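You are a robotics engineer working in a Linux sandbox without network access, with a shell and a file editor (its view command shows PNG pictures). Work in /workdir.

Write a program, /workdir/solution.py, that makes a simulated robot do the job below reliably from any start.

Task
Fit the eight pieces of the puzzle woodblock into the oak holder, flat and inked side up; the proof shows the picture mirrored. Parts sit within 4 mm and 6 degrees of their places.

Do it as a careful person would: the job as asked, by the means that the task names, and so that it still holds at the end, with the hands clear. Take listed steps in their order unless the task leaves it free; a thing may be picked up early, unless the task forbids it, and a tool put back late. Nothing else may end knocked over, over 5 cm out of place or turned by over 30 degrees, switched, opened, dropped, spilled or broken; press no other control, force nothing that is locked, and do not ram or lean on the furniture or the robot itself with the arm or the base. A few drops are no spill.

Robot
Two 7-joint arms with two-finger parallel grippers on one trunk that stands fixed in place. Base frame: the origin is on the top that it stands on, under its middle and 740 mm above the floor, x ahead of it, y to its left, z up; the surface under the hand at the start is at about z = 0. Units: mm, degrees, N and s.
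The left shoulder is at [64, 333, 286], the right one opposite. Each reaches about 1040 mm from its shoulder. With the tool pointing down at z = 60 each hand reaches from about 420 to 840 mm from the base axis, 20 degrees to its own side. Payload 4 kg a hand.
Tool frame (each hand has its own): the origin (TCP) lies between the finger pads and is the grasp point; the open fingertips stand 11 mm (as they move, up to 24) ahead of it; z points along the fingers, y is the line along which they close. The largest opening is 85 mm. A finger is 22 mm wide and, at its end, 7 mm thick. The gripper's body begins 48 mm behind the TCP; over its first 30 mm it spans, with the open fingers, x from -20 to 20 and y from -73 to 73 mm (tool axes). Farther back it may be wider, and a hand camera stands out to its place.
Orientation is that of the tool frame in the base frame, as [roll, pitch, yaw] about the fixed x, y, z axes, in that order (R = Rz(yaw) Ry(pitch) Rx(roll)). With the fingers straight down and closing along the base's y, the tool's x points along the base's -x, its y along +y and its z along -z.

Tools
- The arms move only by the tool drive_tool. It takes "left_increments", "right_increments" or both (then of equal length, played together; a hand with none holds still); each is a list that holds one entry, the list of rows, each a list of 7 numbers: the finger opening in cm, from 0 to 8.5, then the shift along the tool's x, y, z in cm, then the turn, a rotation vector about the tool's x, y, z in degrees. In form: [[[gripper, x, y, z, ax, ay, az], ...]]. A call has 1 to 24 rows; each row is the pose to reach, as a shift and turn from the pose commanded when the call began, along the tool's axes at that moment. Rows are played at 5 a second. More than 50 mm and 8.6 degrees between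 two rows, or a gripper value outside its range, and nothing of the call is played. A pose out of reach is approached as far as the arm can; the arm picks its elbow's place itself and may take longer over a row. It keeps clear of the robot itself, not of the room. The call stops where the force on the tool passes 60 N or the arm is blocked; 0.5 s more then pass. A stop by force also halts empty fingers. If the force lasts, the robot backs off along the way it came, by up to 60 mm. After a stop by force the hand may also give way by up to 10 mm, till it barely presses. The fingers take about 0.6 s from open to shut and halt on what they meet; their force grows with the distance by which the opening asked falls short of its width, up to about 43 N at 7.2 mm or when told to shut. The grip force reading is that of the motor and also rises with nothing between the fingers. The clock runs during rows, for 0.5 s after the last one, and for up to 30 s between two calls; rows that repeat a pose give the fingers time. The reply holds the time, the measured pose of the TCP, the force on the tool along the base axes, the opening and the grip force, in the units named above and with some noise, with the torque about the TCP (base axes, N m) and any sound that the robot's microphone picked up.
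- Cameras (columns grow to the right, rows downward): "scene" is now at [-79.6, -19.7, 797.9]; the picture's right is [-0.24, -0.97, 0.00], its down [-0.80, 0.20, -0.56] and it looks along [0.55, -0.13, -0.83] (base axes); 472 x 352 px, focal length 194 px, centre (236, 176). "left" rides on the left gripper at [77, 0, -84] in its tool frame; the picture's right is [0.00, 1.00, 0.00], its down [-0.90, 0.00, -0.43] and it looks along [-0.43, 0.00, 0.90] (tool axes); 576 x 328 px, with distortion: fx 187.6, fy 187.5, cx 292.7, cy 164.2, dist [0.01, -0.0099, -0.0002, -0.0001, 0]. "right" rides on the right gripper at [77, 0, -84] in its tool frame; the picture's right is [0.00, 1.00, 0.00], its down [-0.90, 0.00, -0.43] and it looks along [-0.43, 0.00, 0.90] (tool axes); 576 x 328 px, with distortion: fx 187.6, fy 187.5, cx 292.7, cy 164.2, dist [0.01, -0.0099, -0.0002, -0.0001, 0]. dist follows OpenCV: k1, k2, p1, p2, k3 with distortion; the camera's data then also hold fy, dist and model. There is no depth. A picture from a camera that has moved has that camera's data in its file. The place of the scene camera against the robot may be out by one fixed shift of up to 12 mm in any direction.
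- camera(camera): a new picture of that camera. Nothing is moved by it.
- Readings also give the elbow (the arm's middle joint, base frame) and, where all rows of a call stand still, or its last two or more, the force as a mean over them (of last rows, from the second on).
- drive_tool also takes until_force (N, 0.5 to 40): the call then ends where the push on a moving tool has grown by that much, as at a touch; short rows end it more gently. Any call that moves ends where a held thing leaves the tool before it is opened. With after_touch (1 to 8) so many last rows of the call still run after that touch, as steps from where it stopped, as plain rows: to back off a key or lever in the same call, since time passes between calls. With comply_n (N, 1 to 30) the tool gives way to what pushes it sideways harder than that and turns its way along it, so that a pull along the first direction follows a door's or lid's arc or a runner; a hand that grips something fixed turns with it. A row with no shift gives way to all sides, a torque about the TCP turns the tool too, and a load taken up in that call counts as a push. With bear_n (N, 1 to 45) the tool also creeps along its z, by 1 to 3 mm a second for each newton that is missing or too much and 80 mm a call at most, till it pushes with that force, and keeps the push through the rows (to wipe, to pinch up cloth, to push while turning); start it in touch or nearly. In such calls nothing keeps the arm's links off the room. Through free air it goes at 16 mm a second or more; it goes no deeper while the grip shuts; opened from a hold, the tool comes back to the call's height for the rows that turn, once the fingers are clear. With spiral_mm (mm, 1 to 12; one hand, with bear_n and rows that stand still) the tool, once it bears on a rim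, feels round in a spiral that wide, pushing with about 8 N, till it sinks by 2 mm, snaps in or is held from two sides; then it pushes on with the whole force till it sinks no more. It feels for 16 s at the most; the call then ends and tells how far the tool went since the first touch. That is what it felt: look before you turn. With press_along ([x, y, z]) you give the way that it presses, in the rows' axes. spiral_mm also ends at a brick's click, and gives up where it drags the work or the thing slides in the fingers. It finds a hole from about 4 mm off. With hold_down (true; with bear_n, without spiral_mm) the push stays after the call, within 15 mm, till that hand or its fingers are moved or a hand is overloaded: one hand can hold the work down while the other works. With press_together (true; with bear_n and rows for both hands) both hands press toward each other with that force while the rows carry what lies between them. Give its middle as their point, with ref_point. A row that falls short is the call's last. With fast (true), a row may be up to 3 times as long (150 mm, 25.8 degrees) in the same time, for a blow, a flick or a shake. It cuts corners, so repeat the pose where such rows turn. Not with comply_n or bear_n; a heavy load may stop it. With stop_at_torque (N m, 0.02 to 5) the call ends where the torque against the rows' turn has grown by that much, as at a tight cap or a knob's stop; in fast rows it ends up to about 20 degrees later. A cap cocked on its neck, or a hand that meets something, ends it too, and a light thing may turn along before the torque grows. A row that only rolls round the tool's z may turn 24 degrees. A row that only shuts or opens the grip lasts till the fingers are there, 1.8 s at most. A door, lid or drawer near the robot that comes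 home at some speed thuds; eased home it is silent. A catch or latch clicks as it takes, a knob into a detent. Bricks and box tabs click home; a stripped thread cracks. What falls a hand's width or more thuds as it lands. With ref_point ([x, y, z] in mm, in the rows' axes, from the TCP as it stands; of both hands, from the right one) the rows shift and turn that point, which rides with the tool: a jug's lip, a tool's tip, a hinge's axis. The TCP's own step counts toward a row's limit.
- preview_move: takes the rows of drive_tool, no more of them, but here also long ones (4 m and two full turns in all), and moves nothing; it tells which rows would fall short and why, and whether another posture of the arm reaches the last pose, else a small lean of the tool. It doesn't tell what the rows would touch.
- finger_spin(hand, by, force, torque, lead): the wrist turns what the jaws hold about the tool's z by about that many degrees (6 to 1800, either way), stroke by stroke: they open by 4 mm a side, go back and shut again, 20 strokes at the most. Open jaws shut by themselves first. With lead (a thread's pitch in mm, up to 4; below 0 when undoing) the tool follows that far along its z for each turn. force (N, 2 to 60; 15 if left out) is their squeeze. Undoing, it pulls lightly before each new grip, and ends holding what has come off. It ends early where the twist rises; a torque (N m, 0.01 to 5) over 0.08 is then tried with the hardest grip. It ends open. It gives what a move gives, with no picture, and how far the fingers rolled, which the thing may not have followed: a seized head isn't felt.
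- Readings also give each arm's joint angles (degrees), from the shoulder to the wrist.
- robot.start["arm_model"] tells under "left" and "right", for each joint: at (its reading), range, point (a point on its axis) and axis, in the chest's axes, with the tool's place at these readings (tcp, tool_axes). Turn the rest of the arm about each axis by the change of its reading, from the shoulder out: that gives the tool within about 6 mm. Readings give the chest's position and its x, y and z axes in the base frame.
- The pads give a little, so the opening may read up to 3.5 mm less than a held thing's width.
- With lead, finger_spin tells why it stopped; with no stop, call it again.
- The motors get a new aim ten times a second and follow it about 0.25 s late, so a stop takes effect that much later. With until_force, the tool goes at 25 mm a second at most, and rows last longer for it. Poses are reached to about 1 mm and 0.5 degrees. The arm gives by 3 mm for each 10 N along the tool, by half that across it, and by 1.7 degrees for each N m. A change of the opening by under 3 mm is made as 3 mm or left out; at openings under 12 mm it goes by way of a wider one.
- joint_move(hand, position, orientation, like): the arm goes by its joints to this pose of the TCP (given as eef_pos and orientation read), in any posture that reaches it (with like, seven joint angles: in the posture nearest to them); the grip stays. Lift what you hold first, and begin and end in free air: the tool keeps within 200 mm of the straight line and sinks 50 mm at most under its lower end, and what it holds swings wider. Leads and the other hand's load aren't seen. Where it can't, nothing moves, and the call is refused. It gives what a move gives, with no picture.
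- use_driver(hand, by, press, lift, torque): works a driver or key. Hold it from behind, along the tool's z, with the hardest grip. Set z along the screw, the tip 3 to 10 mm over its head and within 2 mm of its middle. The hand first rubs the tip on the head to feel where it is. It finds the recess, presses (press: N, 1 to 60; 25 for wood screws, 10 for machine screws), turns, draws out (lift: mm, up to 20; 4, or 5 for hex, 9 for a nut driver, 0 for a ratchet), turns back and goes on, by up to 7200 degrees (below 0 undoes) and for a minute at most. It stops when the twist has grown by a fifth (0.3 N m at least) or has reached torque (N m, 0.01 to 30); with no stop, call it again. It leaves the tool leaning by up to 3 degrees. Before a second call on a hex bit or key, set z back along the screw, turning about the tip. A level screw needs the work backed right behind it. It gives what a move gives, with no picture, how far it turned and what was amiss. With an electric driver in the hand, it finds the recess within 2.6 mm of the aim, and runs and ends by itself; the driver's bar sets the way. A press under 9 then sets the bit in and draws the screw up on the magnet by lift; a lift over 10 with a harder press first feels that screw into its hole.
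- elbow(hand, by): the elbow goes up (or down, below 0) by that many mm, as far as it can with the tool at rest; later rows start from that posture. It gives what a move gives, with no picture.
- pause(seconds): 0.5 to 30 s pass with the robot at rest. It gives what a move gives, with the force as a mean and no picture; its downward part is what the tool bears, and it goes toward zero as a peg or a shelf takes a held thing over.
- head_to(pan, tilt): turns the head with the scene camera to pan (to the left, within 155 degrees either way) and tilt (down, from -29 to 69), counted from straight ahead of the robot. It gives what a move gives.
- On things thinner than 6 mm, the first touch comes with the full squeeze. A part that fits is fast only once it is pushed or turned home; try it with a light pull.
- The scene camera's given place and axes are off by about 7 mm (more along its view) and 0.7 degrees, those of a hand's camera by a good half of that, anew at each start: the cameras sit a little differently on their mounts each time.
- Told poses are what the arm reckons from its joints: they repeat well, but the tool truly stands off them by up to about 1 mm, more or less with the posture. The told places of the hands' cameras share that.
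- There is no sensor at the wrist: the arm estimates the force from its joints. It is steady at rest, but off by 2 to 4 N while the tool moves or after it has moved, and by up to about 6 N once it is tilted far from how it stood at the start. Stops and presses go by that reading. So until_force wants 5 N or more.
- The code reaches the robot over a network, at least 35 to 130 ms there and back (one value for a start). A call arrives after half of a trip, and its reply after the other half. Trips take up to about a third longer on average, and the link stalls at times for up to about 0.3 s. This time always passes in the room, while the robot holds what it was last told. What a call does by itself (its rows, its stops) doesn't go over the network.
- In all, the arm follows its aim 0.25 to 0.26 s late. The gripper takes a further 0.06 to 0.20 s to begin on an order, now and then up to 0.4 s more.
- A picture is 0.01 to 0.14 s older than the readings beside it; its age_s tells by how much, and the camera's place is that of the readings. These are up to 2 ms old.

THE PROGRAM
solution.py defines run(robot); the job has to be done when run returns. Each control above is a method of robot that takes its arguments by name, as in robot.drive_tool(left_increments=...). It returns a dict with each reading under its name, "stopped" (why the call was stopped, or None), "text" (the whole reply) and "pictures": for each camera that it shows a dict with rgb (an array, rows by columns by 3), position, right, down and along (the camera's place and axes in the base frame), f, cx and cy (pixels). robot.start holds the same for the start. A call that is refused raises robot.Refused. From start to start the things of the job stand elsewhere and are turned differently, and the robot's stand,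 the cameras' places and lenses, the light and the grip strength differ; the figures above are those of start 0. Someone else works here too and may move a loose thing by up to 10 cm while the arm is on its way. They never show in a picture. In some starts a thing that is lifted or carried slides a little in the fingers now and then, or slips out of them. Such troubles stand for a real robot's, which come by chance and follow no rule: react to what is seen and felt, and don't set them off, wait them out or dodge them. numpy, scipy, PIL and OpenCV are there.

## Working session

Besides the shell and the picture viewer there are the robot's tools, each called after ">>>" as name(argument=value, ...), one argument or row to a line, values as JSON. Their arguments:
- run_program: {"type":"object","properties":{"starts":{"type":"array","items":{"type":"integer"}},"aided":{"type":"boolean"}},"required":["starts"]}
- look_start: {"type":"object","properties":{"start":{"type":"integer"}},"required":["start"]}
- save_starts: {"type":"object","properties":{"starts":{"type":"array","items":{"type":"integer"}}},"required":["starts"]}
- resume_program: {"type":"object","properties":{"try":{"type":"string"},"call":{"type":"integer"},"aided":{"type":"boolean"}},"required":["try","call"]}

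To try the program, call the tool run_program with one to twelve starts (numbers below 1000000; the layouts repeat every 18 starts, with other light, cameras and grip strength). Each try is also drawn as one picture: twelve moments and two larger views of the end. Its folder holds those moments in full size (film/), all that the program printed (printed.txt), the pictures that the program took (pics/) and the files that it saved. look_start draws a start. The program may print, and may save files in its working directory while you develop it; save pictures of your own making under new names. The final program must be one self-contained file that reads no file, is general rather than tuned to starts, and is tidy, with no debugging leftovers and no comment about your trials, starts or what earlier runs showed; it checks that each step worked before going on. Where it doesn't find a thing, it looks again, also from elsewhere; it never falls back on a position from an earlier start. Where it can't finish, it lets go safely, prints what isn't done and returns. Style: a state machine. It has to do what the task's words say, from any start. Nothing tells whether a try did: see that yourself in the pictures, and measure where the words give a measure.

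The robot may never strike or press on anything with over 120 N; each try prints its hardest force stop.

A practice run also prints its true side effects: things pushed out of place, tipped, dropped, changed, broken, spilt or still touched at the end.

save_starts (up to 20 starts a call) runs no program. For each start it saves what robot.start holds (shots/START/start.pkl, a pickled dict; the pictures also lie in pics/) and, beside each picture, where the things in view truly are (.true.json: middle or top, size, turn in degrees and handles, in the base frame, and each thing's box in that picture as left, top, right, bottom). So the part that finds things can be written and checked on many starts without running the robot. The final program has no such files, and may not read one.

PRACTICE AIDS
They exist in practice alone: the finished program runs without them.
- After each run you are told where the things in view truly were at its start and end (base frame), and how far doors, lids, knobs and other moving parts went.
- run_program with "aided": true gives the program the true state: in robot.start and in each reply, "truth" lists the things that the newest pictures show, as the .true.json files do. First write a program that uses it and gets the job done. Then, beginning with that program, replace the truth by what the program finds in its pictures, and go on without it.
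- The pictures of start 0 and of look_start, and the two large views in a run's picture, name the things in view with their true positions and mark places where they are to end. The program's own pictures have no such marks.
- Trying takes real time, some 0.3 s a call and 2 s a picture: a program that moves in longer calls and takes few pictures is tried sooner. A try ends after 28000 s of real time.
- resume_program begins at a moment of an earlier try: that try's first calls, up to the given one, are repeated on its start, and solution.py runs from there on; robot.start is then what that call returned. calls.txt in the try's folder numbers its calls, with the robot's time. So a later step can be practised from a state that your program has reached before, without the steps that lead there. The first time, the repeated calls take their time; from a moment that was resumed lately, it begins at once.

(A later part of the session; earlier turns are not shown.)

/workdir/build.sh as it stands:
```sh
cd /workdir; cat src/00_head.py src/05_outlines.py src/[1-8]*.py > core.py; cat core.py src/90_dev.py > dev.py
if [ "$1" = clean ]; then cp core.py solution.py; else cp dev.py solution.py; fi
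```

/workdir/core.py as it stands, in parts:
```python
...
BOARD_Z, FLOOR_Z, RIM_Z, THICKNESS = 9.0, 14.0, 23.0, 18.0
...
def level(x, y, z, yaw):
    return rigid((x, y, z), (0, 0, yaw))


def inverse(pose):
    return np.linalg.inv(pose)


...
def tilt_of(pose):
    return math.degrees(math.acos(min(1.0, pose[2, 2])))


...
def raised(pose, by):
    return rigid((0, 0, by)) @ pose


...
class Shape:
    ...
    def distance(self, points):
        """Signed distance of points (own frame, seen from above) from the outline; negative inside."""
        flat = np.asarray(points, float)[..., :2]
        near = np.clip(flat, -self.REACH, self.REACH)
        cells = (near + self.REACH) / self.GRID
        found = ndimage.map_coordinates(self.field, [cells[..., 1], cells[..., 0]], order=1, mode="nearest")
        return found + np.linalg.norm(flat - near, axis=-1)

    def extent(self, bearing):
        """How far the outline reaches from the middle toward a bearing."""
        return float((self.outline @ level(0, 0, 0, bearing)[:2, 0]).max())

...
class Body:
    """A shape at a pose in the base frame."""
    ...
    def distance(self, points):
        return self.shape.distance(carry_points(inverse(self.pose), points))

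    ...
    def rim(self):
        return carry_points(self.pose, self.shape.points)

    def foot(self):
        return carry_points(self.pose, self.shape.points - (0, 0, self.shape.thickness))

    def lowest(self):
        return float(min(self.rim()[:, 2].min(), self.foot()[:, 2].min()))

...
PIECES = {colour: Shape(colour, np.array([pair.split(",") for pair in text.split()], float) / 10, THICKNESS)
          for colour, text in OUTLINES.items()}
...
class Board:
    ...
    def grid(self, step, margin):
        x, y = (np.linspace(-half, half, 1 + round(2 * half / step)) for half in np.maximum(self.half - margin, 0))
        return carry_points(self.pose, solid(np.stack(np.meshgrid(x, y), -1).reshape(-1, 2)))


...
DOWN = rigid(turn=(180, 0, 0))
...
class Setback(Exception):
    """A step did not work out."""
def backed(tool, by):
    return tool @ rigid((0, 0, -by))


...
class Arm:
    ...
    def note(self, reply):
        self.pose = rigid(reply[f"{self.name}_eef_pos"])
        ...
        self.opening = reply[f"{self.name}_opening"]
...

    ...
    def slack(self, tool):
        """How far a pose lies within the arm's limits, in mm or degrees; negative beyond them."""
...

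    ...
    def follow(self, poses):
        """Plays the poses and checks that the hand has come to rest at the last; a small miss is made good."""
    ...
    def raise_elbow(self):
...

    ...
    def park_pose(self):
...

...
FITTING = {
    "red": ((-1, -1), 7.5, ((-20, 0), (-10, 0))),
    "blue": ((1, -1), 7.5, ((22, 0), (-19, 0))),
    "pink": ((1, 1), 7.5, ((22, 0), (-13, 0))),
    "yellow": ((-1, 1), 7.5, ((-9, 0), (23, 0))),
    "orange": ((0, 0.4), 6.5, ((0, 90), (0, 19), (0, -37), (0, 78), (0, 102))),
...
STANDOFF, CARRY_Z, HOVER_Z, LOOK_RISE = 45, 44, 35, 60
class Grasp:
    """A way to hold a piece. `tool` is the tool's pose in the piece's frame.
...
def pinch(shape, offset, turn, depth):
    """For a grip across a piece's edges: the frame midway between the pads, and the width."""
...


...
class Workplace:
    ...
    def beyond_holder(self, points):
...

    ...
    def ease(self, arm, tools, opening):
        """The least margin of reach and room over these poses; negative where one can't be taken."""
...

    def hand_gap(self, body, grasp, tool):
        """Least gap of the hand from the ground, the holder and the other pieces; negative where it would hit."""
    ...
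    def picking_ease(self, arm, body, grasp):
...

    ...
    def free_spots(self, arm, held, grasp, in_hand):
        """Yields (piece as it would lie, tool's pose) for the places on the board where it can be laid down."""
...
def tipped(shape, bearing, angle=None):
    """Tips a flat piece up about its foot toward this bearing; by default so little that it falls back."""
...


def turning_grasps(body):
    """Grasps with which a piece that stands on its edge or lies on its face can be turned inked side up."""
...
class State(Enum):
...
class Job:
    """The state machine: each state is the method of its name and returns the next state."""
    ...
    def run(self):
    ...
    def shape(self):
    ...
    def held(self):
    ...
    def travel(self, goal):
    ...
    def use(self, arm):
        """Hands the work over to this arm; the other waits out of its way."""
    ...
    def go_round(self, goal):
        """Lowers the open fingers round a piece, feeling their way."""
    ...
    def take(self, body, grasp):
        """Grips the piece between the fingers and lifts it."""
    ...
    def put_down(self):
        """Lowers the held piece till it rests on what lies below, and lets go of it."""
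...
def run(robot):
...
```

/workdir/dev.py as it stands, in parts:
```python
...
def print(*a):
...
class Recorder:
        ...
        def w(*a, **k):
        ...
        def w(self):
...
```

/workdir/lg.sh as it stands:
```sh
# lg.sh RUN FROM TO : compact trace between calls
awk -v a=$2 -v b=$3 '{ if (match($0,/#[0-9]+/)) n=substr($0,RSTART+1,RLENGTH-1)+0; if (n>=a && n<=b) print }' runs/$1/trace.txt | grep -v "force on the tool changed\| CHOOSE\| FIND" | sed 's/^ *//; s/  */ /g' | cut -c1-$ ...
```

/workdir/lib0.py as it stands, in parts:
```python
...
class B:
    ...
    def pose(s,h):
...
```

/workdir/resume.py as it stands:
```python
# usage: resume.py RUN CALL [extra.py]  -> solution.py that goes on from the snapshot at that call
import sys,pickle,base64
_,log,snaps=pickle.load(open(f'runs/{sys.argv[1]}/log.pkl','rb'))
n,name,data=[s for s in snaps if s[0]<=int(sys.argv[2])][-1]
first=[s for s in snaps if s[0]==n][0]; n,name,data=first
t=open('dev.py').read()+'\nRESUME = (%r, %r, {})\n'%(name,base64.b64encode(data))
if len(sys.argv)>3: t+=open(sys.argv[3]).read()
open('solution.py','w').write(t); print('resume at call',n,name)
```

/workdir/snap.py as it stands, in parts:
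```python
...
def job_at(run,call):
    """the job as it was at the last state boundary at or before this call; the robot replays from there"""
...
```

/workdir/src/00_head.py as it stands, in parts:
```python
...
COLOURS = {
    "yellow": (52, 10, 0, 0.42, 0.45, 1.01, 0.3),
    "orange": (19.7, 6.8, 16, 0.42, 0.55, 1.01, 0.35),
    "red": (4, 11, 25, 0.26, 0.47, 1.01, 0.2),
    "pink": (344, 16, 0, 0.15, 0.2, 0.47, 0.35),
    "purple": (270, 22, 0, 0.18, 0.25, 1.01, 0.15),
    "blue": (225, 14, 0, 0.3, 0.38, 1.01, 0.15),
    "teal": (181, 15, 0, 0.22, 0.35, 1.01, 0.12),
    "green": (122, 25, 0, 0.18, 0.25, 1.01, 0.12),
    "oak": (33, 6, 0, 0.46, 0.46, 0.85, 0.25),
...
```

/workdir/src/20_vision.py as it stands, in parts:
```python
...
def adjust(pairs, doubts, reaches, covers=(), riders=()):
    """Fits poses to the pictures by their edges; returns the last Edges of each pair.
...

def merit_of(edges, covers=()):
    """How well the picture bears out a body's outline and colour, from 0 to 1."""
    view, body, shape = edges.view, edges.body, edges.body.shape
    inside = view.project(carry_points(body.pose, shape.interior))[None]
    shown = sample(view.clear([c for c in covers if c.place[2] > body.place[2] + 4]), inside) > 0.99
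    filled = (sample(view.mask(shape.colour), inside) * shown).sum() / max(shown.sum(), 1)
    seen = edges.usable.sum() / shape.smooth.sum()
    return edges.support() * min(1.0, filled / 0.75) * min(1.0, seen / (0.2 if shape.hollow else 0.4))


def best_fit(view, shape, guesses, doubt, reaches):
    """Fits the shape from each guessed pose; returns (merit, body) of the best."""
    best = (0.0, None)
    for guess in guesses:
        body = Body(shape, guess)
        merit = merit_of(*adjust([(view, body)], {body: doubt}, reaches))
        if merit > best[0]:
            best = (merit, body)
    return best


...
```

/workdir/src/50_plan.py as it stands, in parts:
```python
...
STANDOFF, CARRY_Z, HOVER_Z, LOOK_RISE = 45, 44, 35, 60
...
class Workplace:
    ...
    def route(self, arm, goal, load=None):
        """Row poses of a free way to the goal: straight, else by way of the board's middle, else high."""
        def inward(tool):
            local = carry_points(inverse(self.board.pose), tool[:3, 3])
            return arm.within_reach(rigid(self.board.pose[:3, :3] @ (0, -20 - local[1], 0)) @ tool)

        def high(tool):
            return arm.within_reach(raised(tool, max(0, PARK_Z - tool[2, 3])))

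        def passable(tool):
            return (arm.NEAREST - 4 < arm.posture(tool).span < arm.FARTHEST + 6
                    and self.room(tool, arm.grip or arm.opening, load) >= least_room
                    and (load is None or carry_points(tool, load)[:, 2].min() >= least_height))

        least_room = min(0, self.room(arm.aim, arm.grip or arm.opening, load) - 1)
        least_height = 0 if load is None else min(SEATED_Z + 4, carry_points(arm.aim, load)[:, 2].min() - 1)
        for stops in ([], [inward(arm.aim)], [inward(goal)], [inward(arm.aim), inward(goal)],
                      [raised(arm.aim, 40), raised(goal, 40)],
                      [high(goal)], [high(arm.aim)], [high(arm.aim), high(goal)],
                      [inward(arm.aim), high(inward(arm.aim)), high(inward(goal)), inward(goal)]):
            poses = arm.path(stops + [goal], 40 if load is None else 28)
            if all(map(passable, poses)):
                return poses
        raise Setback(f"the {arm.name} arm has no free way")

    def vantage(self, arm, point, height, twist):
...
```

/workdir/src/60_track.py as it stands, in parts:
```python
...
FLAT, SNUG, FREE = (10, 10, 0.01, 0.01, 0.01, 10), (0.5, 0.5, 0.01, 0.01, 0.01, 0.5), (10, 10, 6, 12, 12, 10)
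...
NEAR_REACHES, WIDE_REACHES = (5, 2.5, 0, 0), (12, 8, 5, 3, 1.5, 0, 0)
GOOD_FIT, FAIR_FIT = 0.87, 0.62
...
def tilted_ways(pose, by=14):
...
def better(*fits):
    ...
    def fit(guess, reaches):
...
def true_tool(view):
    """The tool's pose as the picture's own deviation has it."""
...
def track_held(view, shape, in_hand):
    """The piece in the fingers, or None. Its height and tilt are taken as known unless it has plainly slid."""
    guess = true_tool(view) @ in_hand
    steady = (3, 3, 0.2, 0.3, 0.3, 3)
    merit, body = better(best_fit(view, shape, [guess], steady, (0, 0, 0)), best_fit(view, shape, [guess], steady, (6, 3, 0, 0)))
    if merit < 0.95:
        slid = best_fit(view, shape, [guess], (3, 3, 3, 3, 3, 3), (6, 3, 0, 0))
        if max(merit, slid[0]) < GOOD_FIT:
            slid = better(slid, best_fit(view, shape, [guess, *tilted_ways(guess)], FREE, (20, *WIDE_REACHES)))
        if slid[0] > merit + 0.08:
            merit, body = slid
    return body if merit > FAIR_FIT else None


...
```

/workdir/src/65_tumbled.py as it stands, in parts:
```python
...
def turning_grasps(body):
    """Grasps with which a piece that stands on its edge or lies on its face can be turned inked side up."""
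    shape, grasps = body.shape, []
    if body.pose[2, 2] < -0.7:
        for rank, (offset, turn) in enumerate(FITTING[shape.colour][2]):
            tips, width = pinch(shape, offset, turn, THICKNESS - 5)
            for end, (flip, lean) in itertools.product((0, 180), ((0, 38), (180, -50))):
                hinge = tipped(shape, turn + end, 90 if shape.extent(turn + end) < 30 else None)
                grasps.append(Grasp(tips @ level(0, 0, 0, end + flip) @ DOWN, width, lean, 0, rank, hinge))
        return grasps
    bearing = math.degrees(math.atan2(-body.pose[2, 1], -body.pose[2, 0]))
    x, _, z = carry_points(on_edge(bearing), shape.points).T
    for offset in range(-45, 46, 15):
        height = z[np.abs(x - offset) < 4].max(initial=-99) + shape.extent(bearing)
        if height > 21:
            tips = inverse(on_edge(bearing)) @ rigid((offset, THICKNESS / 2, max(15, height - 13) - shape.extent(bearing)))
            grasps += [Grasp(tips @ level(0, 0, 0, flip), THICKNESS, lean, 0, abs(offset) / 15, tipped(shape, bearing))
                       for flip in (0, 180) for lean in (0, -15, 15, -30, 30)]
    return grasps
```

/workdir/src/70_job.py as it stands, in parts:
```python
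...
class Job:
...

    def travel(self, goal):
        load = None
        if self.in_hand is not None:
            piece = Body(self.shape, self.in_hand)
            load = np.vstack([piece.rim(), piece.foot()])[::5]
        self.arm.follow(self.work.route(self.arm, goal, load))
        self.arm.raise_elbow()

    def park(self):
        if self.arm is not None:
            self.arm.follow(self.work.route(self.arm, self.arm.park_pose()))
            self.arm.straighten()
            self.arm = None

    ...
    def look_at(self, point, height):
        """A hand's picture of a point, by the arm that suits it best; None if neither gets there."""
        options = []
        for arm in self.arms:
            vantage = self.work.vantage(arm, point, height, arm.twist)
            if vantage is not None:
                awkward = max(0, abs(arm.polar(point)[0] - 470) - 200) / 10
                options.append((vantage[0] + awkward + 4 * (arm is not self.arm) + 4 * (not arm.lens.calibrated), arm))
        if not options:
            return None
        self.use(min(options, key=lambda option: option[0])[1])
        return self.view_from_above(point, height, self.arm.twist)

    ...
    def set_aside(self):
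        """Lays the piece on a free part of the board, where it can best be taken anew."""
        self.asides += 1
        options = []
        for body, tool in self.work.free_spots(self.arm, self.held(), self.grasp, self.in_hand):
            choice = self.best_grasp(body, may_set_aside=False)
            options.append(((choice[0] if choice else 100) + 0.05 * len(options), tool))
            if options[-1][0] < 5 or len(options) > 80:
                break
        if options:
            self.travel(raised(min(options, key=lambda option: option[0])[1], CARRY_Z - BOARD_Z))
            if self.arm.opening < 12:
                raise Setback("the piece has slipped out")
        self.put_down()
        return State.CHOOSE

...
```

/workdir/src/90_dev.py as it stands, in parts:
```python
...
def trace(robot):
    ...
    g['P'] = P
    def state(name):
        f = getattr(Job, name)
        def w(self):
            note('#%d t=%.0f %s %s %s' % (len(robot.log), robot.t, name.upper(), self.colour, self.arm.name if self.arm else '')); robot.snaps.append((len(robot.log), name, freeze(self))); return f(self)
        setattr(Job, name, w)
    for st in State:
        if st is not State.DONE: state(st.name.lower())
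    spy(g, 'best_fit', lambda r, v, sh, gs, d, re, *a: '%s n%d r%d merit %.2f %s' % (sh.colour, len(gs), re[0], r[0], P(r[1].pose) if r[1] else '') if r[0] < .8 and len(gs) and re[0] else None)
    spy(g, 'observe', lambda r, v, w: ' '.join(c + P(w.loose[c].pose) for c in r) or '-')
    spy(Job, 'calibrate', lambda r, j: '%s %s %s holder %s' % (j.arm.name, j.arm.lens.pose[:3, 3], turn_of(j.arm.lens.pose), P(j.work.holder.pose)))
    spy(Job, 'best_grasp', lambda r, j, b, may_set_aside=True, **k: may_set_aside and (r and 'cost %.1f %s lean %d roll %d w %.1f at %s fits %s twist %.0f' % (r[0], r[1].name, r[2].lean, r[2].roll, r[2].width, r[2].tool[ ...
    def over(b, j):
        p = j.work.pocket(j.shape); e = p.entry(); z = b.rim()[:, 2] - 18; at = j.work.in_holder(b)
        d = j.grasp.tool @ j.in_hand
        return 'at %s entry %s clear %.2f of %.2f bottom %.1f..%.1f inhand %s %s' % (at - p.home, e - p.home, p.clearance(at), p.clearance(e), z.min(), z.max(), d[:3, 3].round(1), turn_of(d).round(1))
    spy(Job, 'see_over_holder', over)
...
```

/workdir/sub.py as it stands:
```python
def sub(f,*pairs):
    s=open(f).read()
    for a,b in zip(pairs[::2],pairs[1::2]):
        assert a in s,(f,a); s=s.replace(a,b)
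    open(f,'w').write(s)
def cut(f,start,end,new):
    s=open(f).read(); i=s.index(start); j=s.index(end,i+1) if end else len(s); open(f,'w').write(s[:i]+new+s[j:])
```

```bash
cd /workdir && export OMP_NUM_THREADS=1; python - <<'EOF'
from sub import sub
sub('src/00_head.py','"yellow": (52, 10, 0, 0.42, 0.45, 1.01, 0.3)','"yellow": (56, 15, 0, 0.42, 0.45, 1.01, 0.26)',
 '"red": (4, 11, 25, 0.26, 0.47, 1.01, 0.2)','"red": (4, 11, 25, 0.26, 0.47, 1.01, 0.16)',
 '"pink": (344, 16, 0, 0.15, 0.2, 0.47, 0.35)','"pink": (344, 16, 0, 0.15, 0.2, 0.47, 0.25)',
 '"purple": (270, 22, 0, 0.18, 0.25, 1.01, 0.15)','"purple": (272, 24, 0, 0.18, 0.25, 1.01, 0.11)',
 '"blue": (225, 14, 0, 0.3, 0.38, 1.01, 0.15)','"blue": (225, 14, 0, 0.28, 0.38, 1.01, 0.11)',
 '"green": (122, 25, 0, 0.18, 0.25, 1.01, 0.12)','"green": (119, 28, 0, 0.16, 0.25, 1.01, 0.12)')
sub('src/20_vision.py','''def merit_of(edges, covers=()):
    """How well the picture bears out a body's outline and colour, from 0 to 1."""''','''def merit_of(edges, covers=(), enough=0.4):
    """How well the picture bears out a body's outline and colour, from 0 to 1; so much of the outline must show."""''',
 'min(1.0, seen / (0.2 if shape.hollow else 0.4))','min(1.0, seen / (0.2 if shape.hollow else enough))',
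 'def best_fit(view, shape, guesses, doubt, reaches):','def best_fit(view, shape, guesses, doubt, reaches, enough=0.4):',
 'merit_of(*adjust([(view, body)], {body: doubt}, reaches))','merit_of(*adjust([(view, body)], {body: doubt}, reaches), enough=enough)')
sub('src/60_track.py','''    guess = true_tool(view) @ in_hand
    steady = (3, 3, 0.2, 0.3, 0.3, 3)
    merit, body = better(best_fit(view, shape, [guess], steady, (0, 0, 0)), best_fit(view, shape, [guess], steady, (6, 3, 0, 0)))
    if merit < 0.95:
        slid = best_fit(view, shape, [guess], (3, 3, 3, 3, 3, 3), (6, 3, 0, 0))
        if max(merit, slid[0]) < GOOD_FIT:
            slid = better(slid, best_fit(view, shape, [guess, *tilted_ways(guess)], FREE, (20, *WIDE_REACHES)))
''','''    def fit(guesses, doubt, reaches):
        return best_fit(view, shape, guesses, doubt, reaches, enough=0.28)

    guess, steady = true_tool(view) @ in_hand, (3, 3, 0.2, 0.3, 0.3, 3)
    merit, body = better(fit([guess], steady, (0, 0, 0)), fit([guess], steady, (6, 3, 0, 0)))
    if merit < 0.95:
        slid = fit([guess], (3, 3, 3, 3, 3, 3), (6, 3, 0, 0))
        if max(merit, slid[0]) < GOOD_FIT:
            slid = better(slid, fit([guess, *tilted_ways(guess)], FREE, (20, *WIDE_REACHES)))
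''')
sub('src/90_dev.py','lambda r, v, sh, gs, d, re, *a:','lambda r, v, sh, gs, d, re, *a, **k:')
EOF
sh build.sh; cat t_scene.py; python t_scene.py | tail -25; python t7.py; sh lg.sh 019_start43 0 30 150
```

```text
from core import *
import pickle,time
from truths import truth
for s in range(18):
    st=pickle.load(open(f'shots/{s}/start.pkl','rb')); T=truth(s); p=st['pictures']['scene']; v=View(p,Lens(p['rgb'])); t0=time.time()
    m=matches(v,HOLDER,np.array([400,0.]),450,RIM_Z,2); t1=time.time()
    h=Body(HOLDER,m[0][1]); out=f"{s} holder {m[0][0]:.2f} {np.round(h.place[:2]-T['holder']['centre'][:2])} {wrap(2*(yaw_of(h.pose)-T['holder']['yaw']))/2:.0f}"
    pr=Proof.find(v,h.place); t2=time.time()
    if pr:
        P=level(*T['holder']['centre'][:2],0,T['holder']['yaw'])@rigid((100,260,0)); D=inverse(P)@pr.pose; out+=f" proof {np.round(D[:2,3])} {yaw_of(D):.0f}"
    else: out+=' proof none'
    b=Board(v,h); D=inverse(level(*T['board']['centre'][:2],0,T['board']['yaw']))@b.pose; out+=f" board {np.round(D[:2,3])} {np.round(b.half)}"
    o=[]
    for n,sh in PIECES.items():
        bl=[q for q in blobs(v,sh,27) if b.distance(q)<130]
        o.append(n[:2]+':'+','.join(f"{np.linalg.norm(q[:2]-T[n]['centre'][:2]):.0f}" for q in bl) if n in T else '?')
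    print(out,f'{t1-t0:.1f} {t2-t1:.1f}',' '.join(o))
exc the right arm fell short
insert [137, 137]
019_start37 137 0.9624404281866356 support 0.9624404281866356 filled 1.0 seen 0.8299319727891157 [48.2   0.74  0.85] [[45.33  0.59  0.53]
 [64.99  0.8   0.98]]
pick [149, 152]
019_start37 152 0.9251892972154682 support 0.954405801338062 filled 1.0 seen 0.3877551020408163 [51.97  0.7   0.93] [[46.49  0.63  0.58]
 [64.95  0.79  0.99]]
pick [69, 72]
018_start52 72 0.606567486222968 support 0.9589543115525019 filled 0.963110571509009 seen 0.25301204819277107 [226.1   0.5   0.7] [[224.63   0.32   0.43]
 [230.53   0.57   0.76]]
#0 t=0 SURVEY None 
#15 observe blue(218.9 -35.5 28.0 yaw 45.2 tilt 9.4) teal(436.7 414.7 27.0 yaw 41.0 tilt 0.0) yellow(300.2 401.6 27.0 yaw -67.1 tilt 0.0) pink(343.3 -
#15 observe blue(218.7 -35.4 28.0 yaw 45.1 tilt 9.7) teal(436.7 414.3 27.0 yaw 41.0 tilt 0.0) yellow(300.3 401.7 27.0 yaw -67.1 tilt 0.0) pink(343.1 -
#15 calibrate left [ 0.87 0.87 -9.14] [-0.05 -0.12 -0.07] holder (339.3 209.7 23.0 yaw -90.0 tilt 0.0)
#18 observe blue(217.8 -35.2 25.8 yaw 45.5 tilt 9.0) red(351.7 -101.3 27.0 yaw 170.9 tilt 0.0) purple(478.9 -155.4 27.0 yaw 71.7 tilt 0.0) pink(343.5 
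#18 t=36 PICK red left
#18 best_grasp cost 8.1 right lean 0 roll 0 w 39.5 at [-20. 3.66] fits True twist -45
#29 best_fit yellow n1 r5 merit 0.78 (299.2 401.1 27.3 yaw -66.7 tilt 1.8)
#29 best_fit yellow n3 r12 merit 0.80 (299.0 401.0 27.1 yaw -66.4 tilt 2.2)
#29 best_fit yellow n4 r12 merit 0.79 (298.6 401.0 26.2 yaw -66.0 tilt 3.3)
#29 best_fit yellow n1 r2 merit 0.78 (299.5 401.2 27.0 yaw -67.0 tilt 0.0)
#29 best_fit teal n1 r5 merit 0.02 (436.1 414.4 27.0 yaw 40.9 tilt 0.1)
#29 observe blue(219.8 -38.1 26.3 yaw 45.8 tilt 9.7) yellow(299.5 401.2 27.0 yaw -67.0 tilt 0.0) pink(345.8 -29.7 27.0 yaw -176.1 tilt 0.0)
#29 best_fit yellow n1 r5 merit 0.00 
#29 best_fit teal n1 r5 merit 0.00 
#29 observe blue(219.8 -38.4 26.2 yaw 45.6 tilt 9.7) pink(345.6 -30.1 27.0 yaw -176.7 tilt 0.0)
#29 calibrate right [-0.36 -1.74 3.56] [-0.35 0.45 0.29] holder (339.8 209.9 23.0 yaw -89.6 tilt 0.0)Traceback (most recent call last):
  File "/workdir/t_scene.py", line 15, in <module>
    bl=[q for q in blobs(v,sh,27) if b.distance(q)<130]
                   ~~~~~^^^^^^^^^
  File "/workdir/core.py", line 501, in blobs
    count, _, stats, middles = cv2.connectedComponentsWithStats(np.uint8(mask))
                                                                ~~~~~~~~^^^^^^
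TypeError: int() argument must be a string, a bytes-like object or a real number, not 'Shape'
```

```bash
cd /workdir && export OMP_NUM_THREADS=1; sed -i 's/blobs(v,sh,27)/blobs(v,v.mask(n,False),sh)/' t_scene.py; python t_scene.py
cat > x2.py <<'EOF'
MODE = {'red': 'face', 'blue': 'face', 'pink': 'face', 'yellow': 'face', 'orange': 'face', 'green': 'face', 'purple': 'face', 'teal': 'face'}
def sabotage(job, angle):
    work, shape = job.work, job.shape
    body = work.loose[job.colour]
    ways = []
    for rank, (offset, turn) in enumerate(FITTING[shape.colour][2]):
        tips, width = pinch(shape, offset, turn, 13)
        for end, (flip, lean) in itertools.product((0, 180), ((0, 38), (180, -50), (0, -38), (180, 50))):
            g = Grasp(tips @ level(0, 0, 0, end + flip), width, lean, 0, rank, tipped(shape, turn + end, angle))
            low = Body(shape, level(0, 0, 27, 0) @ g.hinge).lowest()
            g.hinge = raised(g.hinge, 9 - low)
            ways += [(g, arm) for arm in job.arms if work.picking_ease(arm, body, g) > 0]
    for g, arm in sorted(ways, key=lambda w: w[0].cost + 3 * (w[1] is not job.arm)):
        if any(work.free_spots(arm, body, g, inverse(g.tool))):
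            job.use(arm); arm.grip = g.opening
            job.travel(backed(body.pose @ g.tool, STANDOFF)); job.go_round(body.pose @ g.tool)
            del work.loose[job.colour]
            job.take(body, g)
            _, tool = next(work.free_spots(arm, job.held(), g, job.in_hand))
            job.travel(raised(tool, 35)); job.put_down()
            note('      #%d SABOTAGED' % len(job.robot.log), job.colour, g.lean)
            return True
    note('      no sabotage for', job.colour)
def experiment(job):
    done, pick = set(), Job.pick
    def evil(j):
        if j.colour not in done:
            done.add(j.colour)
            if sabotage(j, 110 if MODE[j.colour] == 'face' else 90): return State.CHOOSE
        return pick(j)
    Job.pick = evil
    job.run()
EOF
python resume.py 019_start43 18 x2.py
```

```text
0 holder 0.71 [-11.   8.] 0 proof [-11. -18.] -0 board [-15.  -2.] [380. 133.] 0.1 0.1 re:235,23 bl:349,11 ye:12 pi:23 or:721,11 gr:17 pu:25 te:437,1
1 holder 0.74 [ -5. -10.] 0 proof [ 10. -15.] 5 board [13. -2.] [388. 138.] 0.1 0.1 re:234,9 bl:419,16 ye:13 pi:18 or:21 gr:11 pu:18 te:17
2 holder 0.74 [0. 5.] 0 proof [ -5. -10.] -0 board [-5.  0.] [390. 135.] 0.1 0.1 re:10 bl:422,4 ye:4 pi:13 or:9 gr:14 pu:9 te:10
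3 holder 0.74 [-5. -2.] 0 proof [ -2. -15.] -0 board [3. 0.] [390. 140.] 0.1 0.1 re:317,16 bl:463,9 ye:3 pi:14 or:8 gr:13 pu:16 te:9
4 holder 0.74 [15.  5.] 0 proof [-5.  5.] -0 board [-5. 18.] [390. 138.] 0.1 0.1 re:24 bl:14 ye:20 pi:16 or:19,538 gr:36 pu:31 te:28
5 holder 0.76 [0. 8.] 0 proof [ -7. -15.] -0 board [-8.  2.] [385. 132.] 0.1 0.1 re:323,11 bl:381,12 ye:11 pi:11 or:8 gr: pu:3 te:22
6 holder 0.79 [-5.  5.] 0 proof [-10. -20.] -0 board [-2. -5.] [388. 135.] 0.1 0.1 re:306,9 bl:417,6 ye:4 pi:14 or:8,594 gr:16 pu:8 te:20
7 holder 0.78 [ 0. -2.] 0 proof [  3. -10.] -0 board [20.  2.] [368. 132.] 0.1 0.1 re:288,9 bl:433,1 ye:9 pi:11 or: gr:4 pu:11 te:7
8 holder 0.75 [18. 18.] 0 proof [-1. 13.] -0 board [-6. 26.] [384. 134.] 0.1 0.1 re:359,39 bl:377,26 ye:28 pi:38 or:761,18 gr:20 pu:16 te:19
9 holder 0.69 [ 2. -5.] 0 proof [  5. -12.] -0 board [25.  2.] [360. 130.] 0.1 0.1 re:264,13 bl:443,7 ye:13 pi:15 or: gr:11 pu:5 te:14
10 holder 0.71 [18. 10.] 0 proof [-10.  12.] -0 board [-10.  20.] [395. 138.] 0.1 0.1 re:190,15 bl:439,16 ye:24 pi:22 or:23 gr:22 pu:28 te:34
11 holder 0.72 [ 0. 28.] 0 proof [-24.   4.] -0 board [-21.  19.] [378. 133.] 0.1 0.1 re:352,33 bl:32,453 ye:20 pi:32 or:22 gr:27 pu:40 te:35
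12 holder 0.80 [15.  0.] 0 proof [0. 0.] -0 board [-2. 15.] [388. 135.] 0.1 0.1 re:365,10 bl:370,14 ye:18 pi:19 or:18 gr: pu:21 te:20
13 holder 0.76 [-15.   2.] 0 proof [ -2. -25.] -0 board [ -2. -10.] [390. 135.] 0.1 0.1 re:188,5 bl:359,13 ye:7 pi:12 or:14 gr: pu:23 te:9
14 holder 0.72 [5. 2.] 0 proof [-2. -5.] -0 board [-2. 10.] [390. 135.] 0.1 0.1 re:204,16 bl:440,6 ye:12 pi:17 or:813,12 gr:18 pu:13 te:15
15 holder 0.69 [12. -5.] 0 proof [5. 2.] -0 board [ 2. 15.] [388. 133.] 0.1 0.1 re:229,196,12 bl:430,15 ye:16 pi:27 or: gr:27 pu:13 te:28
resume at call 18 findTraceback (most recent call last):
  File "/workdir/t_scene.py", line 7, in <module>
    h=Body(HOLDER,m[0][1]); out=f"{s} holder {m[0][0]:.2f} {np.round(h.place[:2]-T['holder']['centre'][:2])} {wrap(2*(yaw_of(h.pose)-T['holder']['yaw']))/2:.0f}"
                                                                                 ~^^^^^^^^^^
KeyError: 'holder'
```

>>> resume_program(
  try="019_start43",
  call=18,
)

```text
start 43: the program ran to its end; ended at 422 s after 275 calls; force stops 0; side effects: none; picture: runs/020_start43/film.png
truly, at the start (base frame, mm): orange woodblock piece middle [377.0, 587.0, 18.0], turned 8.0 degrees; yellow woodblock piece middle [296.0, 397.0, 18.0], turned -67.0 degrees; pink woodblock piece middle [351.0, -20.0, 18.0], turned -178.0 degrees; green woodblock piece middle [283.0, 511.0, 18.0], turned -112.0 degrees; purple woodblock piece middle [473.0, -162.0, 18.0], turned 72.0 degrees; teal woodblock piece middle [432.0, 406.0, 18.0], turned 41.0 degrees; blue woodblock piece middle [217.0, -37.0, 17.0], turned 46.0 degrees; red woodblock piece middle [342.0, -103.0, 18.0], turned 171.0 degrees; woodblock proof middle [600.0, 110.0, 120.0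], turned -90.0 degrees; oak block holder middle [340.0, 210.0, 16.0], turned -90.0 degrees; woodblock work board middle [360.0, 210.0, 5.0], turned -90.0 degrees; titanium white pail handle middle [788.0, 657.0, 105.0], turned to 126.0 degrees (shut -126.0, open 126.0); paint pail lid middle [778.0, 707.0, 171.0], turned 12.0 degrees; painted card cut-out middle [835.0, 518.0, 6.0], turned 104.0 degrees; steel ruler middle [862.0, 408.0, 3.0], turned 89.0 degrees; painted card cut-out middle [845.0, 524.0, 5.0], turned 101.0 degrees
truly, at the end (base frame, mm): orange woodblock piece middle [363.0, 206.0, 23.0], turned -90.0 degrees; yellow woodblock piece middle [382.0, 259.0, 23.0], turned -90.0 degrees; pink woodblock piece middle [379.0, 171.0, 23.0], turned -90.0 degrees; green woodblock piece middle [356.0, 254.0, 23.0], turned -90.0 degrees; purple woodblock piece middle [350.0, 163.0, 23.0], turned -90.0 degrees; teal woodblock piece middle [434.0, 405.0, 18.0], turned 42.0 degrees; blue woodblock piece middle [292.0, 178.0, 23.0], turned -90.0 degrees; red woodblock piece middle [295.0, 255.0, 23.0], turned -90.0 degrees
truly, parts that move: titanium white pail handle turns from -126 (shut) to 126 (open) degrees: 126 at the start, 126 to 126 on the way, 126 at the end
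PICK teal: the right arm has no free way
SET_ASIDE teal: the right arm has no free way
SET_ASIDE teal: the right arm has no free way
SET_ASIDE teal: the right arm has no free way
SET_ASIDE teal: the right arm has no free way
SET_ASIDE teal: the right arm has no free way
SET_ASIDE teal: the right arm has no free way
SET_ASIDE teal: the right arm has no free way
SET_ASIDE teal: the right arm has no free way
SET_ASIDE teal: the right arm has no free way
SET_ASIDE teal: the right arm has no free way
SET_ASIDE teal: the right arm has no free way
SET_ASIDE teal: the right arm has no free way
Not fitted: teal
```

```bash
cd /workdir && grep -n "abotage\|SABOT\|tumbled\|bare_pat\|TURN_UP\|no free" runs/020_start43/trace.txt | cut -c1-160 | head -30; sh lg.sh 020_start43 245 262 160
```

```text
3:      no sabotage for red
38:      no sabotage for blue
59:      no sabotage for pink
81:      no sabotage for yellow
108:      no sabotage for orange
130:      no sabotage for green
151:      no sabotage for purple
173:PICK teal: the right arm has no free way
176:SET_ASIDE teal: the right arm has no free way
179:SET_ASIDE teal: the right arm has no free way
182:SET_ASIDE teal: the right arm has no free way
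185:SET_ASIDE teal: the right arm has no free way
188:SET_ASIDE teal: the right arm has no free way
191:SET_ASIDE teal: the right arm has no free way
194:SET_ASIDE teal: the right arm has no free way
197:SET_ASIDE teal: the right arm has no free way
200:SET_ASIDE teal: the right arm has no free way
203:SET_ASIDE teal: the right arm has no free way
206:SET_ASIDE teal: the right arm has no free way
209:SET_ASIDE teal: the right arm has no free way
#245 t=381 SET_ASIDE teal right
SET_ASIDE teal: the right arm has no free way
#245 t=381 RECOVER teal right
#247 t=383 SET_ASIDE teal right
SET_ASIDE teal: the right arm has no free way
#247 t=383 RECOVER teal right
#249 t=385 SET_ASIDE teal right
SET_ASIDE teal: the right arm has no free way
#249 t=385 RECOVER teal right
#251 t=386 SET_ASIDE teal right
SET_ASIDE teal: the right arm has no free way
#251 t=386 RECOVER teal right
#253 t=388 SET_ASIDE teal right
SET_ASIDE teal: the right arm has no free way
#253 t=388 RECOVER teal right
#255 t=390 SET_ASIDE teal right
SET_ASIDE teal: the right arm has no free way
#255 t=390 RECOVER teal right
#257 t=392 SET_ASIDE teal right
SET_ASIDE teal: the right arm has no free way
#257 t=392 RECOVER teal right
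#259 t=394 SET_ASIDE teal right
SET_ASIDE teal: the right arm has no free way
#259 t=394 RECOVER teal right
#261 t=396 SET_ASIDE teal right
SET_ASIDE teal: the right arm has no free way
#261 t=396 RECOVER teal right
```

```bash
cd /workdir && export OMP_NUM_THREADS=1; cat > t8.py <<'EOF'
from snap import *
import collections,time
j,_=job_at('019_start43',18); w=j.work
for a in j.arms: a.lens.calibrated=True
w.hints={c:[] for c in PIECES}; w.loose={}
print([ (a.name,a.shoulder) for a in j.arms], w.board.half, w.board.pose[:3,3])
for c,shape in PIECES.items():
    print(c,'extents',[(t,round(shape.extent(t)),round(shape.extent(t+180))) for _,t in FITTING[c][2][:1]])
    body=Body(shape,level(350,-20,9,30)@DOWN); w.loose={c:body}
    for g in turning_grasps(body)[:8]:
        tool=body.pose@g.tool
        out=[]
        for arm in j.arms:
            n=collections.Counter()
            for place in w.board.grid(50,35):
                for turn in range(0,360,30):
                    spot=level(*place[:2],27,turn); t=spot@g.hinge@g.tool; b=Body(shape,spot); rim=b.rim()
                    if w.board.distance(rim).max()>-15 or w.beyond_holder(rim).min()<15: continue
                    st=[t,backed(t,75),raised(t,44)]
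                    n['all']+=1
                    if min(arm.slack(x) for x in st)>8:
                        n['slack']+=1
                        if w.ease(arm,st,g.opening)>8:
                            n['room']+=1
                            if w.hand_gap(b,g,t)>2: n['gap']+=1
            out.append('%s pick ease %.0f %s'%(arm.name,w.ease(arm,[tool,backed(tool,45)],g.opening),list(n.values())))
        t=level(350,-20,27,0)@g.hinge@g.tool
        print('   lean',g.lean,'gap %.1f'%w.hand_gap(body,g,tool),'lay tilt %.0f z %.0f gap %.1f'%(tilt_of(t@DOWN),t[2,3],w.hand_gap(body,g,t)),*out)
EOF
python t8.py
```

```text
[('left', array([ 60.1, 330.2, 285.8])), ('right', array([  60.1, -329.8,  285.8]))] [387.5 135. ] [356.46 208.53   9.  ]
red extents [(0, 54, 35)]
   lean 38 gap 45.3 lay tilt 70 z 89 gap -0.9 left pick ease 15 [272, 106, 47] right pick ease -53 [272, 84, 41]
   lean -50 gap -44.3 lay tilt 58 z 93 gap 197.3 left pick ease 3 [272, 24, 12, 12] right pick ease -94 [272, 38, 28, 28]
   lean 38 gap 45.3 lay tilt 75 z 31 gap -270.8 left pick ease 15 [272, 110, 33] right pick ease -11 [272, 82, 31]
   lean -50 gap -44.3 lay tilt 63 z 36 gap 56.6 left pick ease -14 [272, 11, 1, 1] right pick ease -1 [272, 23, 11, 11]
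   lean 38 gap 45.3 lay tilt 70 z 80 gap -38.8 left pick ease 15 [272, 113, 46] right pick ease -45 [272, 86, 40]
   lean -50 gap -44.1 lay tilt 58 z 84 gap 159.4 left pick ease 11 [272, 21, 10, 10] right pick ease -88 [272, 36, 25, 25]
   lean 38 gap 45.3 lay tilt 75 z 41 gap -234.0 left pick ease 15 [272, 107, 36] right pick ease -11 [272, 82, 31]
   lean -50 gap -44.1 lay tilt 63 z 45 gap 76.0 left pick ease -21 [272, 12, 1, 1] right pick ease -4 [272, 22, 11, 11]
blue extents [(0, 54, 61)]
   lean 38 gap 45.3 lay tilt 70 z 50 gap -158.3 left pick ease 15 [281, 122, 38] right pick ease -19 [281, 90, 34]
   lean -50 gap -40.7 lay tilt 58 z 54 gap 89.7 left pick ease 35 [281, 15, 8, 8] right pick ease -62 [281, 28, 16, 16]
   lean 38 gap 45.3 lay tilt 69 z 98 gap 43.7 left pick ease 14 [281, 115, 43, 43] right pick ease -11 [281, 88, 38, 38]
   lean -50 gap -40.7 lay tilt 57 z 103 gap 230.8 left pick ease -43 [281, 24, 14, 14] right pick ease -17 [281, 40, 31, 31]
   lean 38 gap 45.3 lay tilt 70 z 88 gap -3.5 left pick ease 15 [281, 112, 42] right pick ease -51 [281, 87, 38]
   lean -50 gap -42.3 lay tilt 58 z 93 gap 193.6 left pick ease 2 [281, 22, 11, 11] right pick ease -92 [281, 39, 29, 29]
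   lean 38 gap 45.3 lay tilt 69 z 59 gap -113.6 left pick ease 15 [281, 127, 48] right pick ease -11 [281, 90, 37]
   lean -50 gap -42.3 lay tilt 57 z 63 gap 85.9 left pick ease -14 [281, 17, 9, 9] right pick ease -1 [281, 30, 19, 19]
yellow extents [(0, 43, 40)]
   lean 38 gap 45.3 lay tilt 73 z 67 gap -109.1 left pick ease 15 [243, 93, 34] right pick ease -44 [243, 72, 32]
   lean -50 gap -41.6 lay tilt 61 z 72 gap 110.3 left pick ease 11 [243, 11, 2, 2] right pick ease -87 [243, 22, 15, 15]
   lean 38 gap 45.3 lay tilt 74 z 47 gap -195.0 left pick ease 15 [243, 97, 34] right pick ease -11 [243, 77, 30]
   lean -50 gap -41.6 lay tilt 62 z 52 gap 81.4 left pick ease -22 [243, 11, 1, 1] right pick ease -4 [243, 22, 12, 12]
   lean 38 gap 45.3 lay tilt 73 z 36 gap -231.1 left pick ease 14 [243, 101, 36] right pick ease -19 [243, 79, 33]
   lean -50 gap -46.8 lay tilt 61 z 41 gap 74.7 left pick ease 36 [243, 8, 1, 1] right pick ease -58 [243, 19, 12, 12]
   lean 38 gap 45.3 lay tilt 74 z 76 gap -78.3 left pick ease 14 [243, 92, 29] right pick ease -10 [243, 76, 28]
   lean -50 gap -46.8 lay tilt 62 z 81 gap 150.9 left pick ease -42 [243, 10, 2, 2] right pick ease -17 [243, 22, 16, 16]
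pink extents [(0, 43, 58)]
   lean 38 gap 45.3 lay tilt 73 z 38 gap -224.0 left pick ease 15 [241, 102, 37] right pick ease -19 [241, 80, 34]
   lean -50 gap -44.0 lay tilt 61 z 43 gap 79.7 left pick ease 37 [241, 11, 1, 1] right pick ease -63 [241, 18, 11, 11]
   lean 38 gap 45.3 lay tilt 70 z 95 gap 27.4 left pick ease 14 [241, 94, 38, 28] right pick ease -11 [241, 75, 35, 26]
   lean -50 gap -44.0 lay tilt 58 z 99 gap 220.0 left pick ease -44 [241, 22, 13, 13] right pick ease -16 [241, 34, 25, 25]
   lean 38 gap 45.3 lay tilt 73 z 70 gap -95.7 left pick ease 14 [241, 92, 32] right pick ease -40 [241, 73, 33]
   lean -50 gap -49.7 lay tilt 61 z 74 gap 126.6 left pick ease 5 [241, 13, 3, 3] right pick ease -80 [241, 24, 15, 15]
   lean 38 gap 45.3 lay tilt 70 z 61 gap -108.9 left pick ease 13 [241, 104, 44] right pick ease -11 [241, 76, 35]
   lean -50 gap -49.7 lay tilt 58 z 65 gap 94.0 left pick ease -14 [241, 16, 9, 9] right pick ease -3 [241, 26, 20, 20]
orange extents [(90, 22, 22)]
   lean 38 gap 45.3 lay tilt 52 z 44 gap -21.1 left pick ease -19 [288, 169, 108] right pick ease 10 [288, 113, 67]
   lean -50 gap -48.0 lay tilt 40 z 47 gap 81.5 left pick ease -71 [288, 46, 45, 45] right pick ease 28 [288, 60, 55, 55]
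   lean 38 gap 45.3 lay tilt 52 z 44 gap -21.7 left pick ease -14 [288, 169, 108] right pick ease 8 [288, 113, 67]
   lean -50 gap -48.0 lay tilt 40 z 48 gap 89.5 left pick ease -26 [288, 46, 45, 45] right pick ease 41 [288, 60, 55, 55]
   lean 38 gap 45.3 lay tilt 52 z 46 gap -13.9 left pick ease 7 [288, 164, 96] right pick ease -20 [288, 111, 57]
   lean -50 gap -45.6 lay tilt 40 z 49 gap 72.6 left pick ease -26 [288, 48, 45, 45] right pick ease -26 [288, 66, 58, 58]
   lean 38 gap 45.3 lay tilt 52 z 48 gap -7.5 left pick ease 10 [288, 165, 100] right pick ease -2 [288, 111, 58]
   lean -50 gap -45.6 lay tilt 40 z 51 gap 83.5 left pick ease -43 [288, 48, 46, 46] right pick ease -43 [288, 67, 59, 59]
green extents [(0, 55, 38)]
   lean 38 gap 45.3 lay tilt 70 z 75 gap -57.5 left pick ease 15 [251, 105, 42] right pick ease -40 [251, 79, 34]
   lean -50 gap -46.3 lay tilt 58 z 79 gap 140.3 left pick ease 17 [251, 17, 9, 9] right pick ease -84 [251, 30, 21, 21]
   lean 38 gap 45.3 lay tilt 74 z 49 gap -194.7 left pick ease 15 [251, 98, 36] right pick ease -11 [251, 77, 33]
   lean -50 gap -46.3 lay tilt 62 z 53 gap 71.6 left pick ease -26 [251, 10, 1, 1] right pick ease -5 [251, 20, 11, 11]
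   lean 38 gap 45.3 lay tilt 70 z 82 gap -27.1 left pick ease 15 [251, 104, 42] right pick ease -47 [251, 79, 36]
   lean -50 gap -46.3 lay tilt 58 z 86 gap 170.7 left pick ease 10 [251, 20, 11, 11] right pick ease -89 [251, 33, 23, 23]
   lean 38 gap 45.3 lay tilt 74 z 41 gap -224.3 left pick ease 15 [251, 99, 36] right pick ease -11 [251, 79, 33]
   lean -50 gap -46.3 lay tilt 62 z 46 gap 71.5 left pick ease -20 [251, 10, 1, 1] right pick ease -3 [251, 20, 11, 11]
purple extents [(0, 34, 52)]
   lean 38 gap 45.3 lay tilt 76 z 40 gap -242.2 left pick ease 15 [279, 108, 28] right pick ease -29 [279, 91, 28]
   lean -50 gap -42.6 lay tilt 64 z 45 gap 78.4 left pick ease 27 [279, 10, 1, 1] right pick ease -75 [279, 19, 11, 11]
   lean 38 gap 45.3 lay tilt 71 z 76 gap -55.9 left pick ease 15 [279, 110, 48] right pick ease -11 [279, 87, 39]
   lean -50 gap -42.6 lay tilt 59 z 81 gap 145.7 left pick ease -36 [279, 16, 7, 7] right pick ease -10 [279, 35, 20, 20]
   lean 38 gap 45.3 lay tilt 76 z 32 gap -275.1 left pick ease 16 [279, 111, 30] right pick ease -22 [279, 90, 29]
   lean -50 gap -42.6 lay tilt 64 z 36 gap 57.8 left pick ease 35 [279, 8, 1, 1] right pick ease -68 [279, 19, 8, 8]
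   lean 38 gap 45.3 lay tilt 71 z 85 gap -21.8 left pick ease 15 [279, 106, 47] right pick ease -11 [279, 86, 39]
   lean -50 gap -42.6 lay tilt 59 z 89 gap 179.7 left pick ease -42 [279, 17, 9, 9] right pick ease -14 [279, 38, 23, 23]
teal extents [(0, 81, 98)]
   lean 38 gap 45.3 lay tilt 67 z 100 gap 66.4 left pick ease 15 [117, 58, 20, 20] right pick ease -38 [117, 42, 16, 16]
   lean -50 gap -40.7 lay tilt 55 z 104 gap 234.9 left pick ease 16 [117, 15, 15, 15] right pick ease -82 [117, 21, 18, 18]
   lean 38 gap 45.3 lay tilt 66 z 114 gap 96.5 left pick ease 15 [117, 60, 43, 43] right pick ease -11 [117, 44, 34, 34]
   lean -50 gap -40.7 lay tilt 54 z 118 gap 288.9 left pick ease -27 [117, 19, 19, 19] right pick ease -6 [117, 21, 20, 20]
   lean 38 gap 45.3 lay tilt 67 z 51 gap -126.0 left pick ease 15 [117, 62, 29] right pick ease -19 [117, 40, 17]
   lean -50 gap -42.2 lay tilt 55 z 56 gap 85.7 left pick ease 49 [117, 8, 6, 6] right pick ease -42 [117, 13, 8, 8]
   lean 38 gap 45.3 lay tilt 66 z 162 gap 289.5 left pick ease 14 [117, 53, 47, 47] right pick ease -10 [117, 41, 34, 34]
   lean -50 gap -42.2 lay tilt 54 z 166 gap 482.8 left pick ease -62 [117, 35, 33, 33] right pick ease -25 [117, 32, 29, 29]
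```

```bash
cd /workdir && export OMP_NUM_THREADS=1; python - <<'EOF'
from sub import sub
sub('src/65_tumbled.py','((0, 38), (180, -50))','((0, 38), (180, -43))')
sub('src/70_job.py','''        if options:
            self.travel(raised(min(options, key=lambda option: option[0])[1], CARRY_Z - BOARD_Z))
            if self.arm.opening < 12:
                raise Setback("the piece has slipped out")
        self.put_down()
''','''        for _, tool in sorted(options, key=lambda option: option[0]):
            above = raised(tool, CARRY_Z - BOARD_Z)
            if self.work.route(self.arm, above, self.load()):
                self.travel(above)
                break
        if self.arm.opening < 12:
            raise Setback("the piece has slipped out")
        self.put_down()
''','''    def travel(self, goal):
        load = None
        if self.in_hand is not None:
            piece = Body(self.shape, self.in_hand)
            load = np.vstack([piece.rim(), piece.foot()])[::5]
        self.arm.follow(self.work.route(self.arm, goal, load))
        self.arm.raise_elbow()
''','''    def load(self):
        """Points of the held piece in the tool's frame, or None."""
        if self.in_hand is None:
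            return None
        piece = Body(self.shape, self.in_hand)
        return np.vstack([piece.rim(), piece.foot()])[::5]

    def travel(self, goal):
        poses = self.work.route(self.arm, goal, self.load())
        if poses is None:
            raise Setback(f"the {self.arm.name} arm has no free way")
        self.arm.follow(poses)
        self.arm.raise_elbow()
''','''            self.arm.follow(self.work.route(self.arm, self.arm.park_pose()))
''','''            self.travel(self.arm.park_pose())
''')
sub('src/50_plan.py','''        raise Setback(f"the {arm.name} arm has no free way")
''','''        return None
''','"""Row poses of a free way to the goal: straight, else by way of the board\'s middle, else high."""','"""Row poses of a free way to the goal: straight, else by way of the board\'s middle, else high; or None."""')
EOF
sh build.sh; python t8.py | grep -v "lean 38" | cut -c1-150 | head -24; grep -n "PICK teal\|best_grasp" runs/020_start43/trace.txt | tail -3; sed -n 168,174p runs/020_start43/trace.txt | cut -c1-200
```

```text
[('left', array([ 60.1, 330.2, 285.8])), ('right', array([  60.1, -329.8,  285.8]))] [387.5 135. ] [356.46 208.53   9.  ]
red extents [(0, 54, 35)]
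   lean -43 gap 27.3 lay tilt 65 z 91 gap 194.4 left pick ease 30 [272, 11, 2, 2] right pick ease -74 [272, 22, 15, 15]
   lean -43 gap 24.7 lay tilt 70 z 33 gap 39.0 left pick ease 2 [272, 7, 1, 1] right pick ease 2 [272, 10, 3, 3]
   lean -43 gap 27.5 lay tilt 65 z 82 gap 156.4 left pick ease 39 [272, 10, 1, 1] right pick ease -66 [272, 22, 15, 15]
   lean -43 gap 26.6 lay tilt 70 z 43 gap 74.1 left pick ease -6 [272, 6] right pick ease -6 [272, 10, 3, 3]
blue extents [(0, 54, 61)]
   lean -43 gap 31.4 lay tilt 65 z 52 gap 89.7 left pick ease 53 [281, 7, 1, 1] right pick ease -38 [281, 22, 11, 11]
   lean -43 gap 30.5 lay tilt 64 z 100 gap 227.8 left pick ease -27 [281, 10, 2, 2] right pick ease -27 [281, 24, 16, 16]
   lean -43 gap 29.6 lay tilt 65 z 90 gap 190.7 left pick ease 29 [281, 9, 2, 2] right pick ease -72 [281, 21, 13, 13]
   lean -43 gap 22.2 lay tilt 64 z 61 gap 85.9 left pick ease 2 [281, 10, 1, 1] right pick ease 2 [281, 23, 13, 13]
yellow extents [(0, 43, 40)]
   lean -43 gap 30.4 lay tilt 68 z 69 gap 107.5 left pick ease 39 [243, 6] right pick ease -66 [243, 12, 6, 6]
   lean -43 gap 26.3 lay tilt 69 z 49 gap 81.4 left pick ease -6 [243, 3] right pick ease -6 [243, 15, 6, 6]
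   lean -43 gap 24.5 lay tilt 68 z 38 gap 66.6 left pick ease 53 [243, 4, 1, 1] right pick ease -34 [243, 12, 5, 5]
   lean -43 gap 24.5 lay tilt 69 z 78 gap 148.1 left pick ease -26 [243, 7] right pick ease -26 [243, 16, 9, 9]
pink extents [(0, 43, 58)]
   lean -43 gap 27.6 lay tilt 68 z 40 gap 73.8 left pick ease 53 [241, 4, 1, 1] right pick ease -39 [241, 12, 5, 5]
   lean -43 gap 27.6 lay tilt 65 z 97 gap 217.0 left pick ease -28 [241, 9, 2, 2] right pick ease -28 [241, 21, 12, 12]
   lean -43 gap 21.1 lay tilt 68 z 72 gap 123.8 left pick ease 32 [241, 6] right pick ease -60 [241, 12, 6, 6]
   lean -43 gap 11.7 lay tilt 65 z 63 gap 91.3 left pick ease 2 [241, 9, 1, 1] right pick ease 2 [241, 19, 12, 12]
orange extents [(90, 22, 22)]
   lean -43 gap -12.9 lay tilt 47 z 46 gap 82.8 left pick ease -44 [288, 30, 24, 24] right pick ease 35 [288, 49, 40, 40]
   lean -43 gap 23.1 lay tilt 47 z 46 gap 85.6 left pick ease -4 [288, 30, 24, 24] right pick ease 39 [288, 50, 41, 41]
132:      #169 best_grasp cost 5.5 left lean 0 roll 0 w 45.2 at [-4.    4.55] fits True twist 83
153:      #197 best_grasp cost 1.0 left lean 0 roll 0 w 34.1 at [9.   3.24] fits True twist -60
173:PICK teal: the right arm has no free way
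#226 t=349 VERIFY purple left
      #227 see_in_holder [ 0.83  0.74 -0.37] z 32.0..32.0 felt True holder (339.7 209.9 23.0 yaw -90.0 tilt 0.0)
purple is fitted
#227 t=349 CHOOSE purple left
      #235 feel left 0.0 z 32.7
PICK teal: the right arm has no free way
#237 t=373 RECOVER teal right
```

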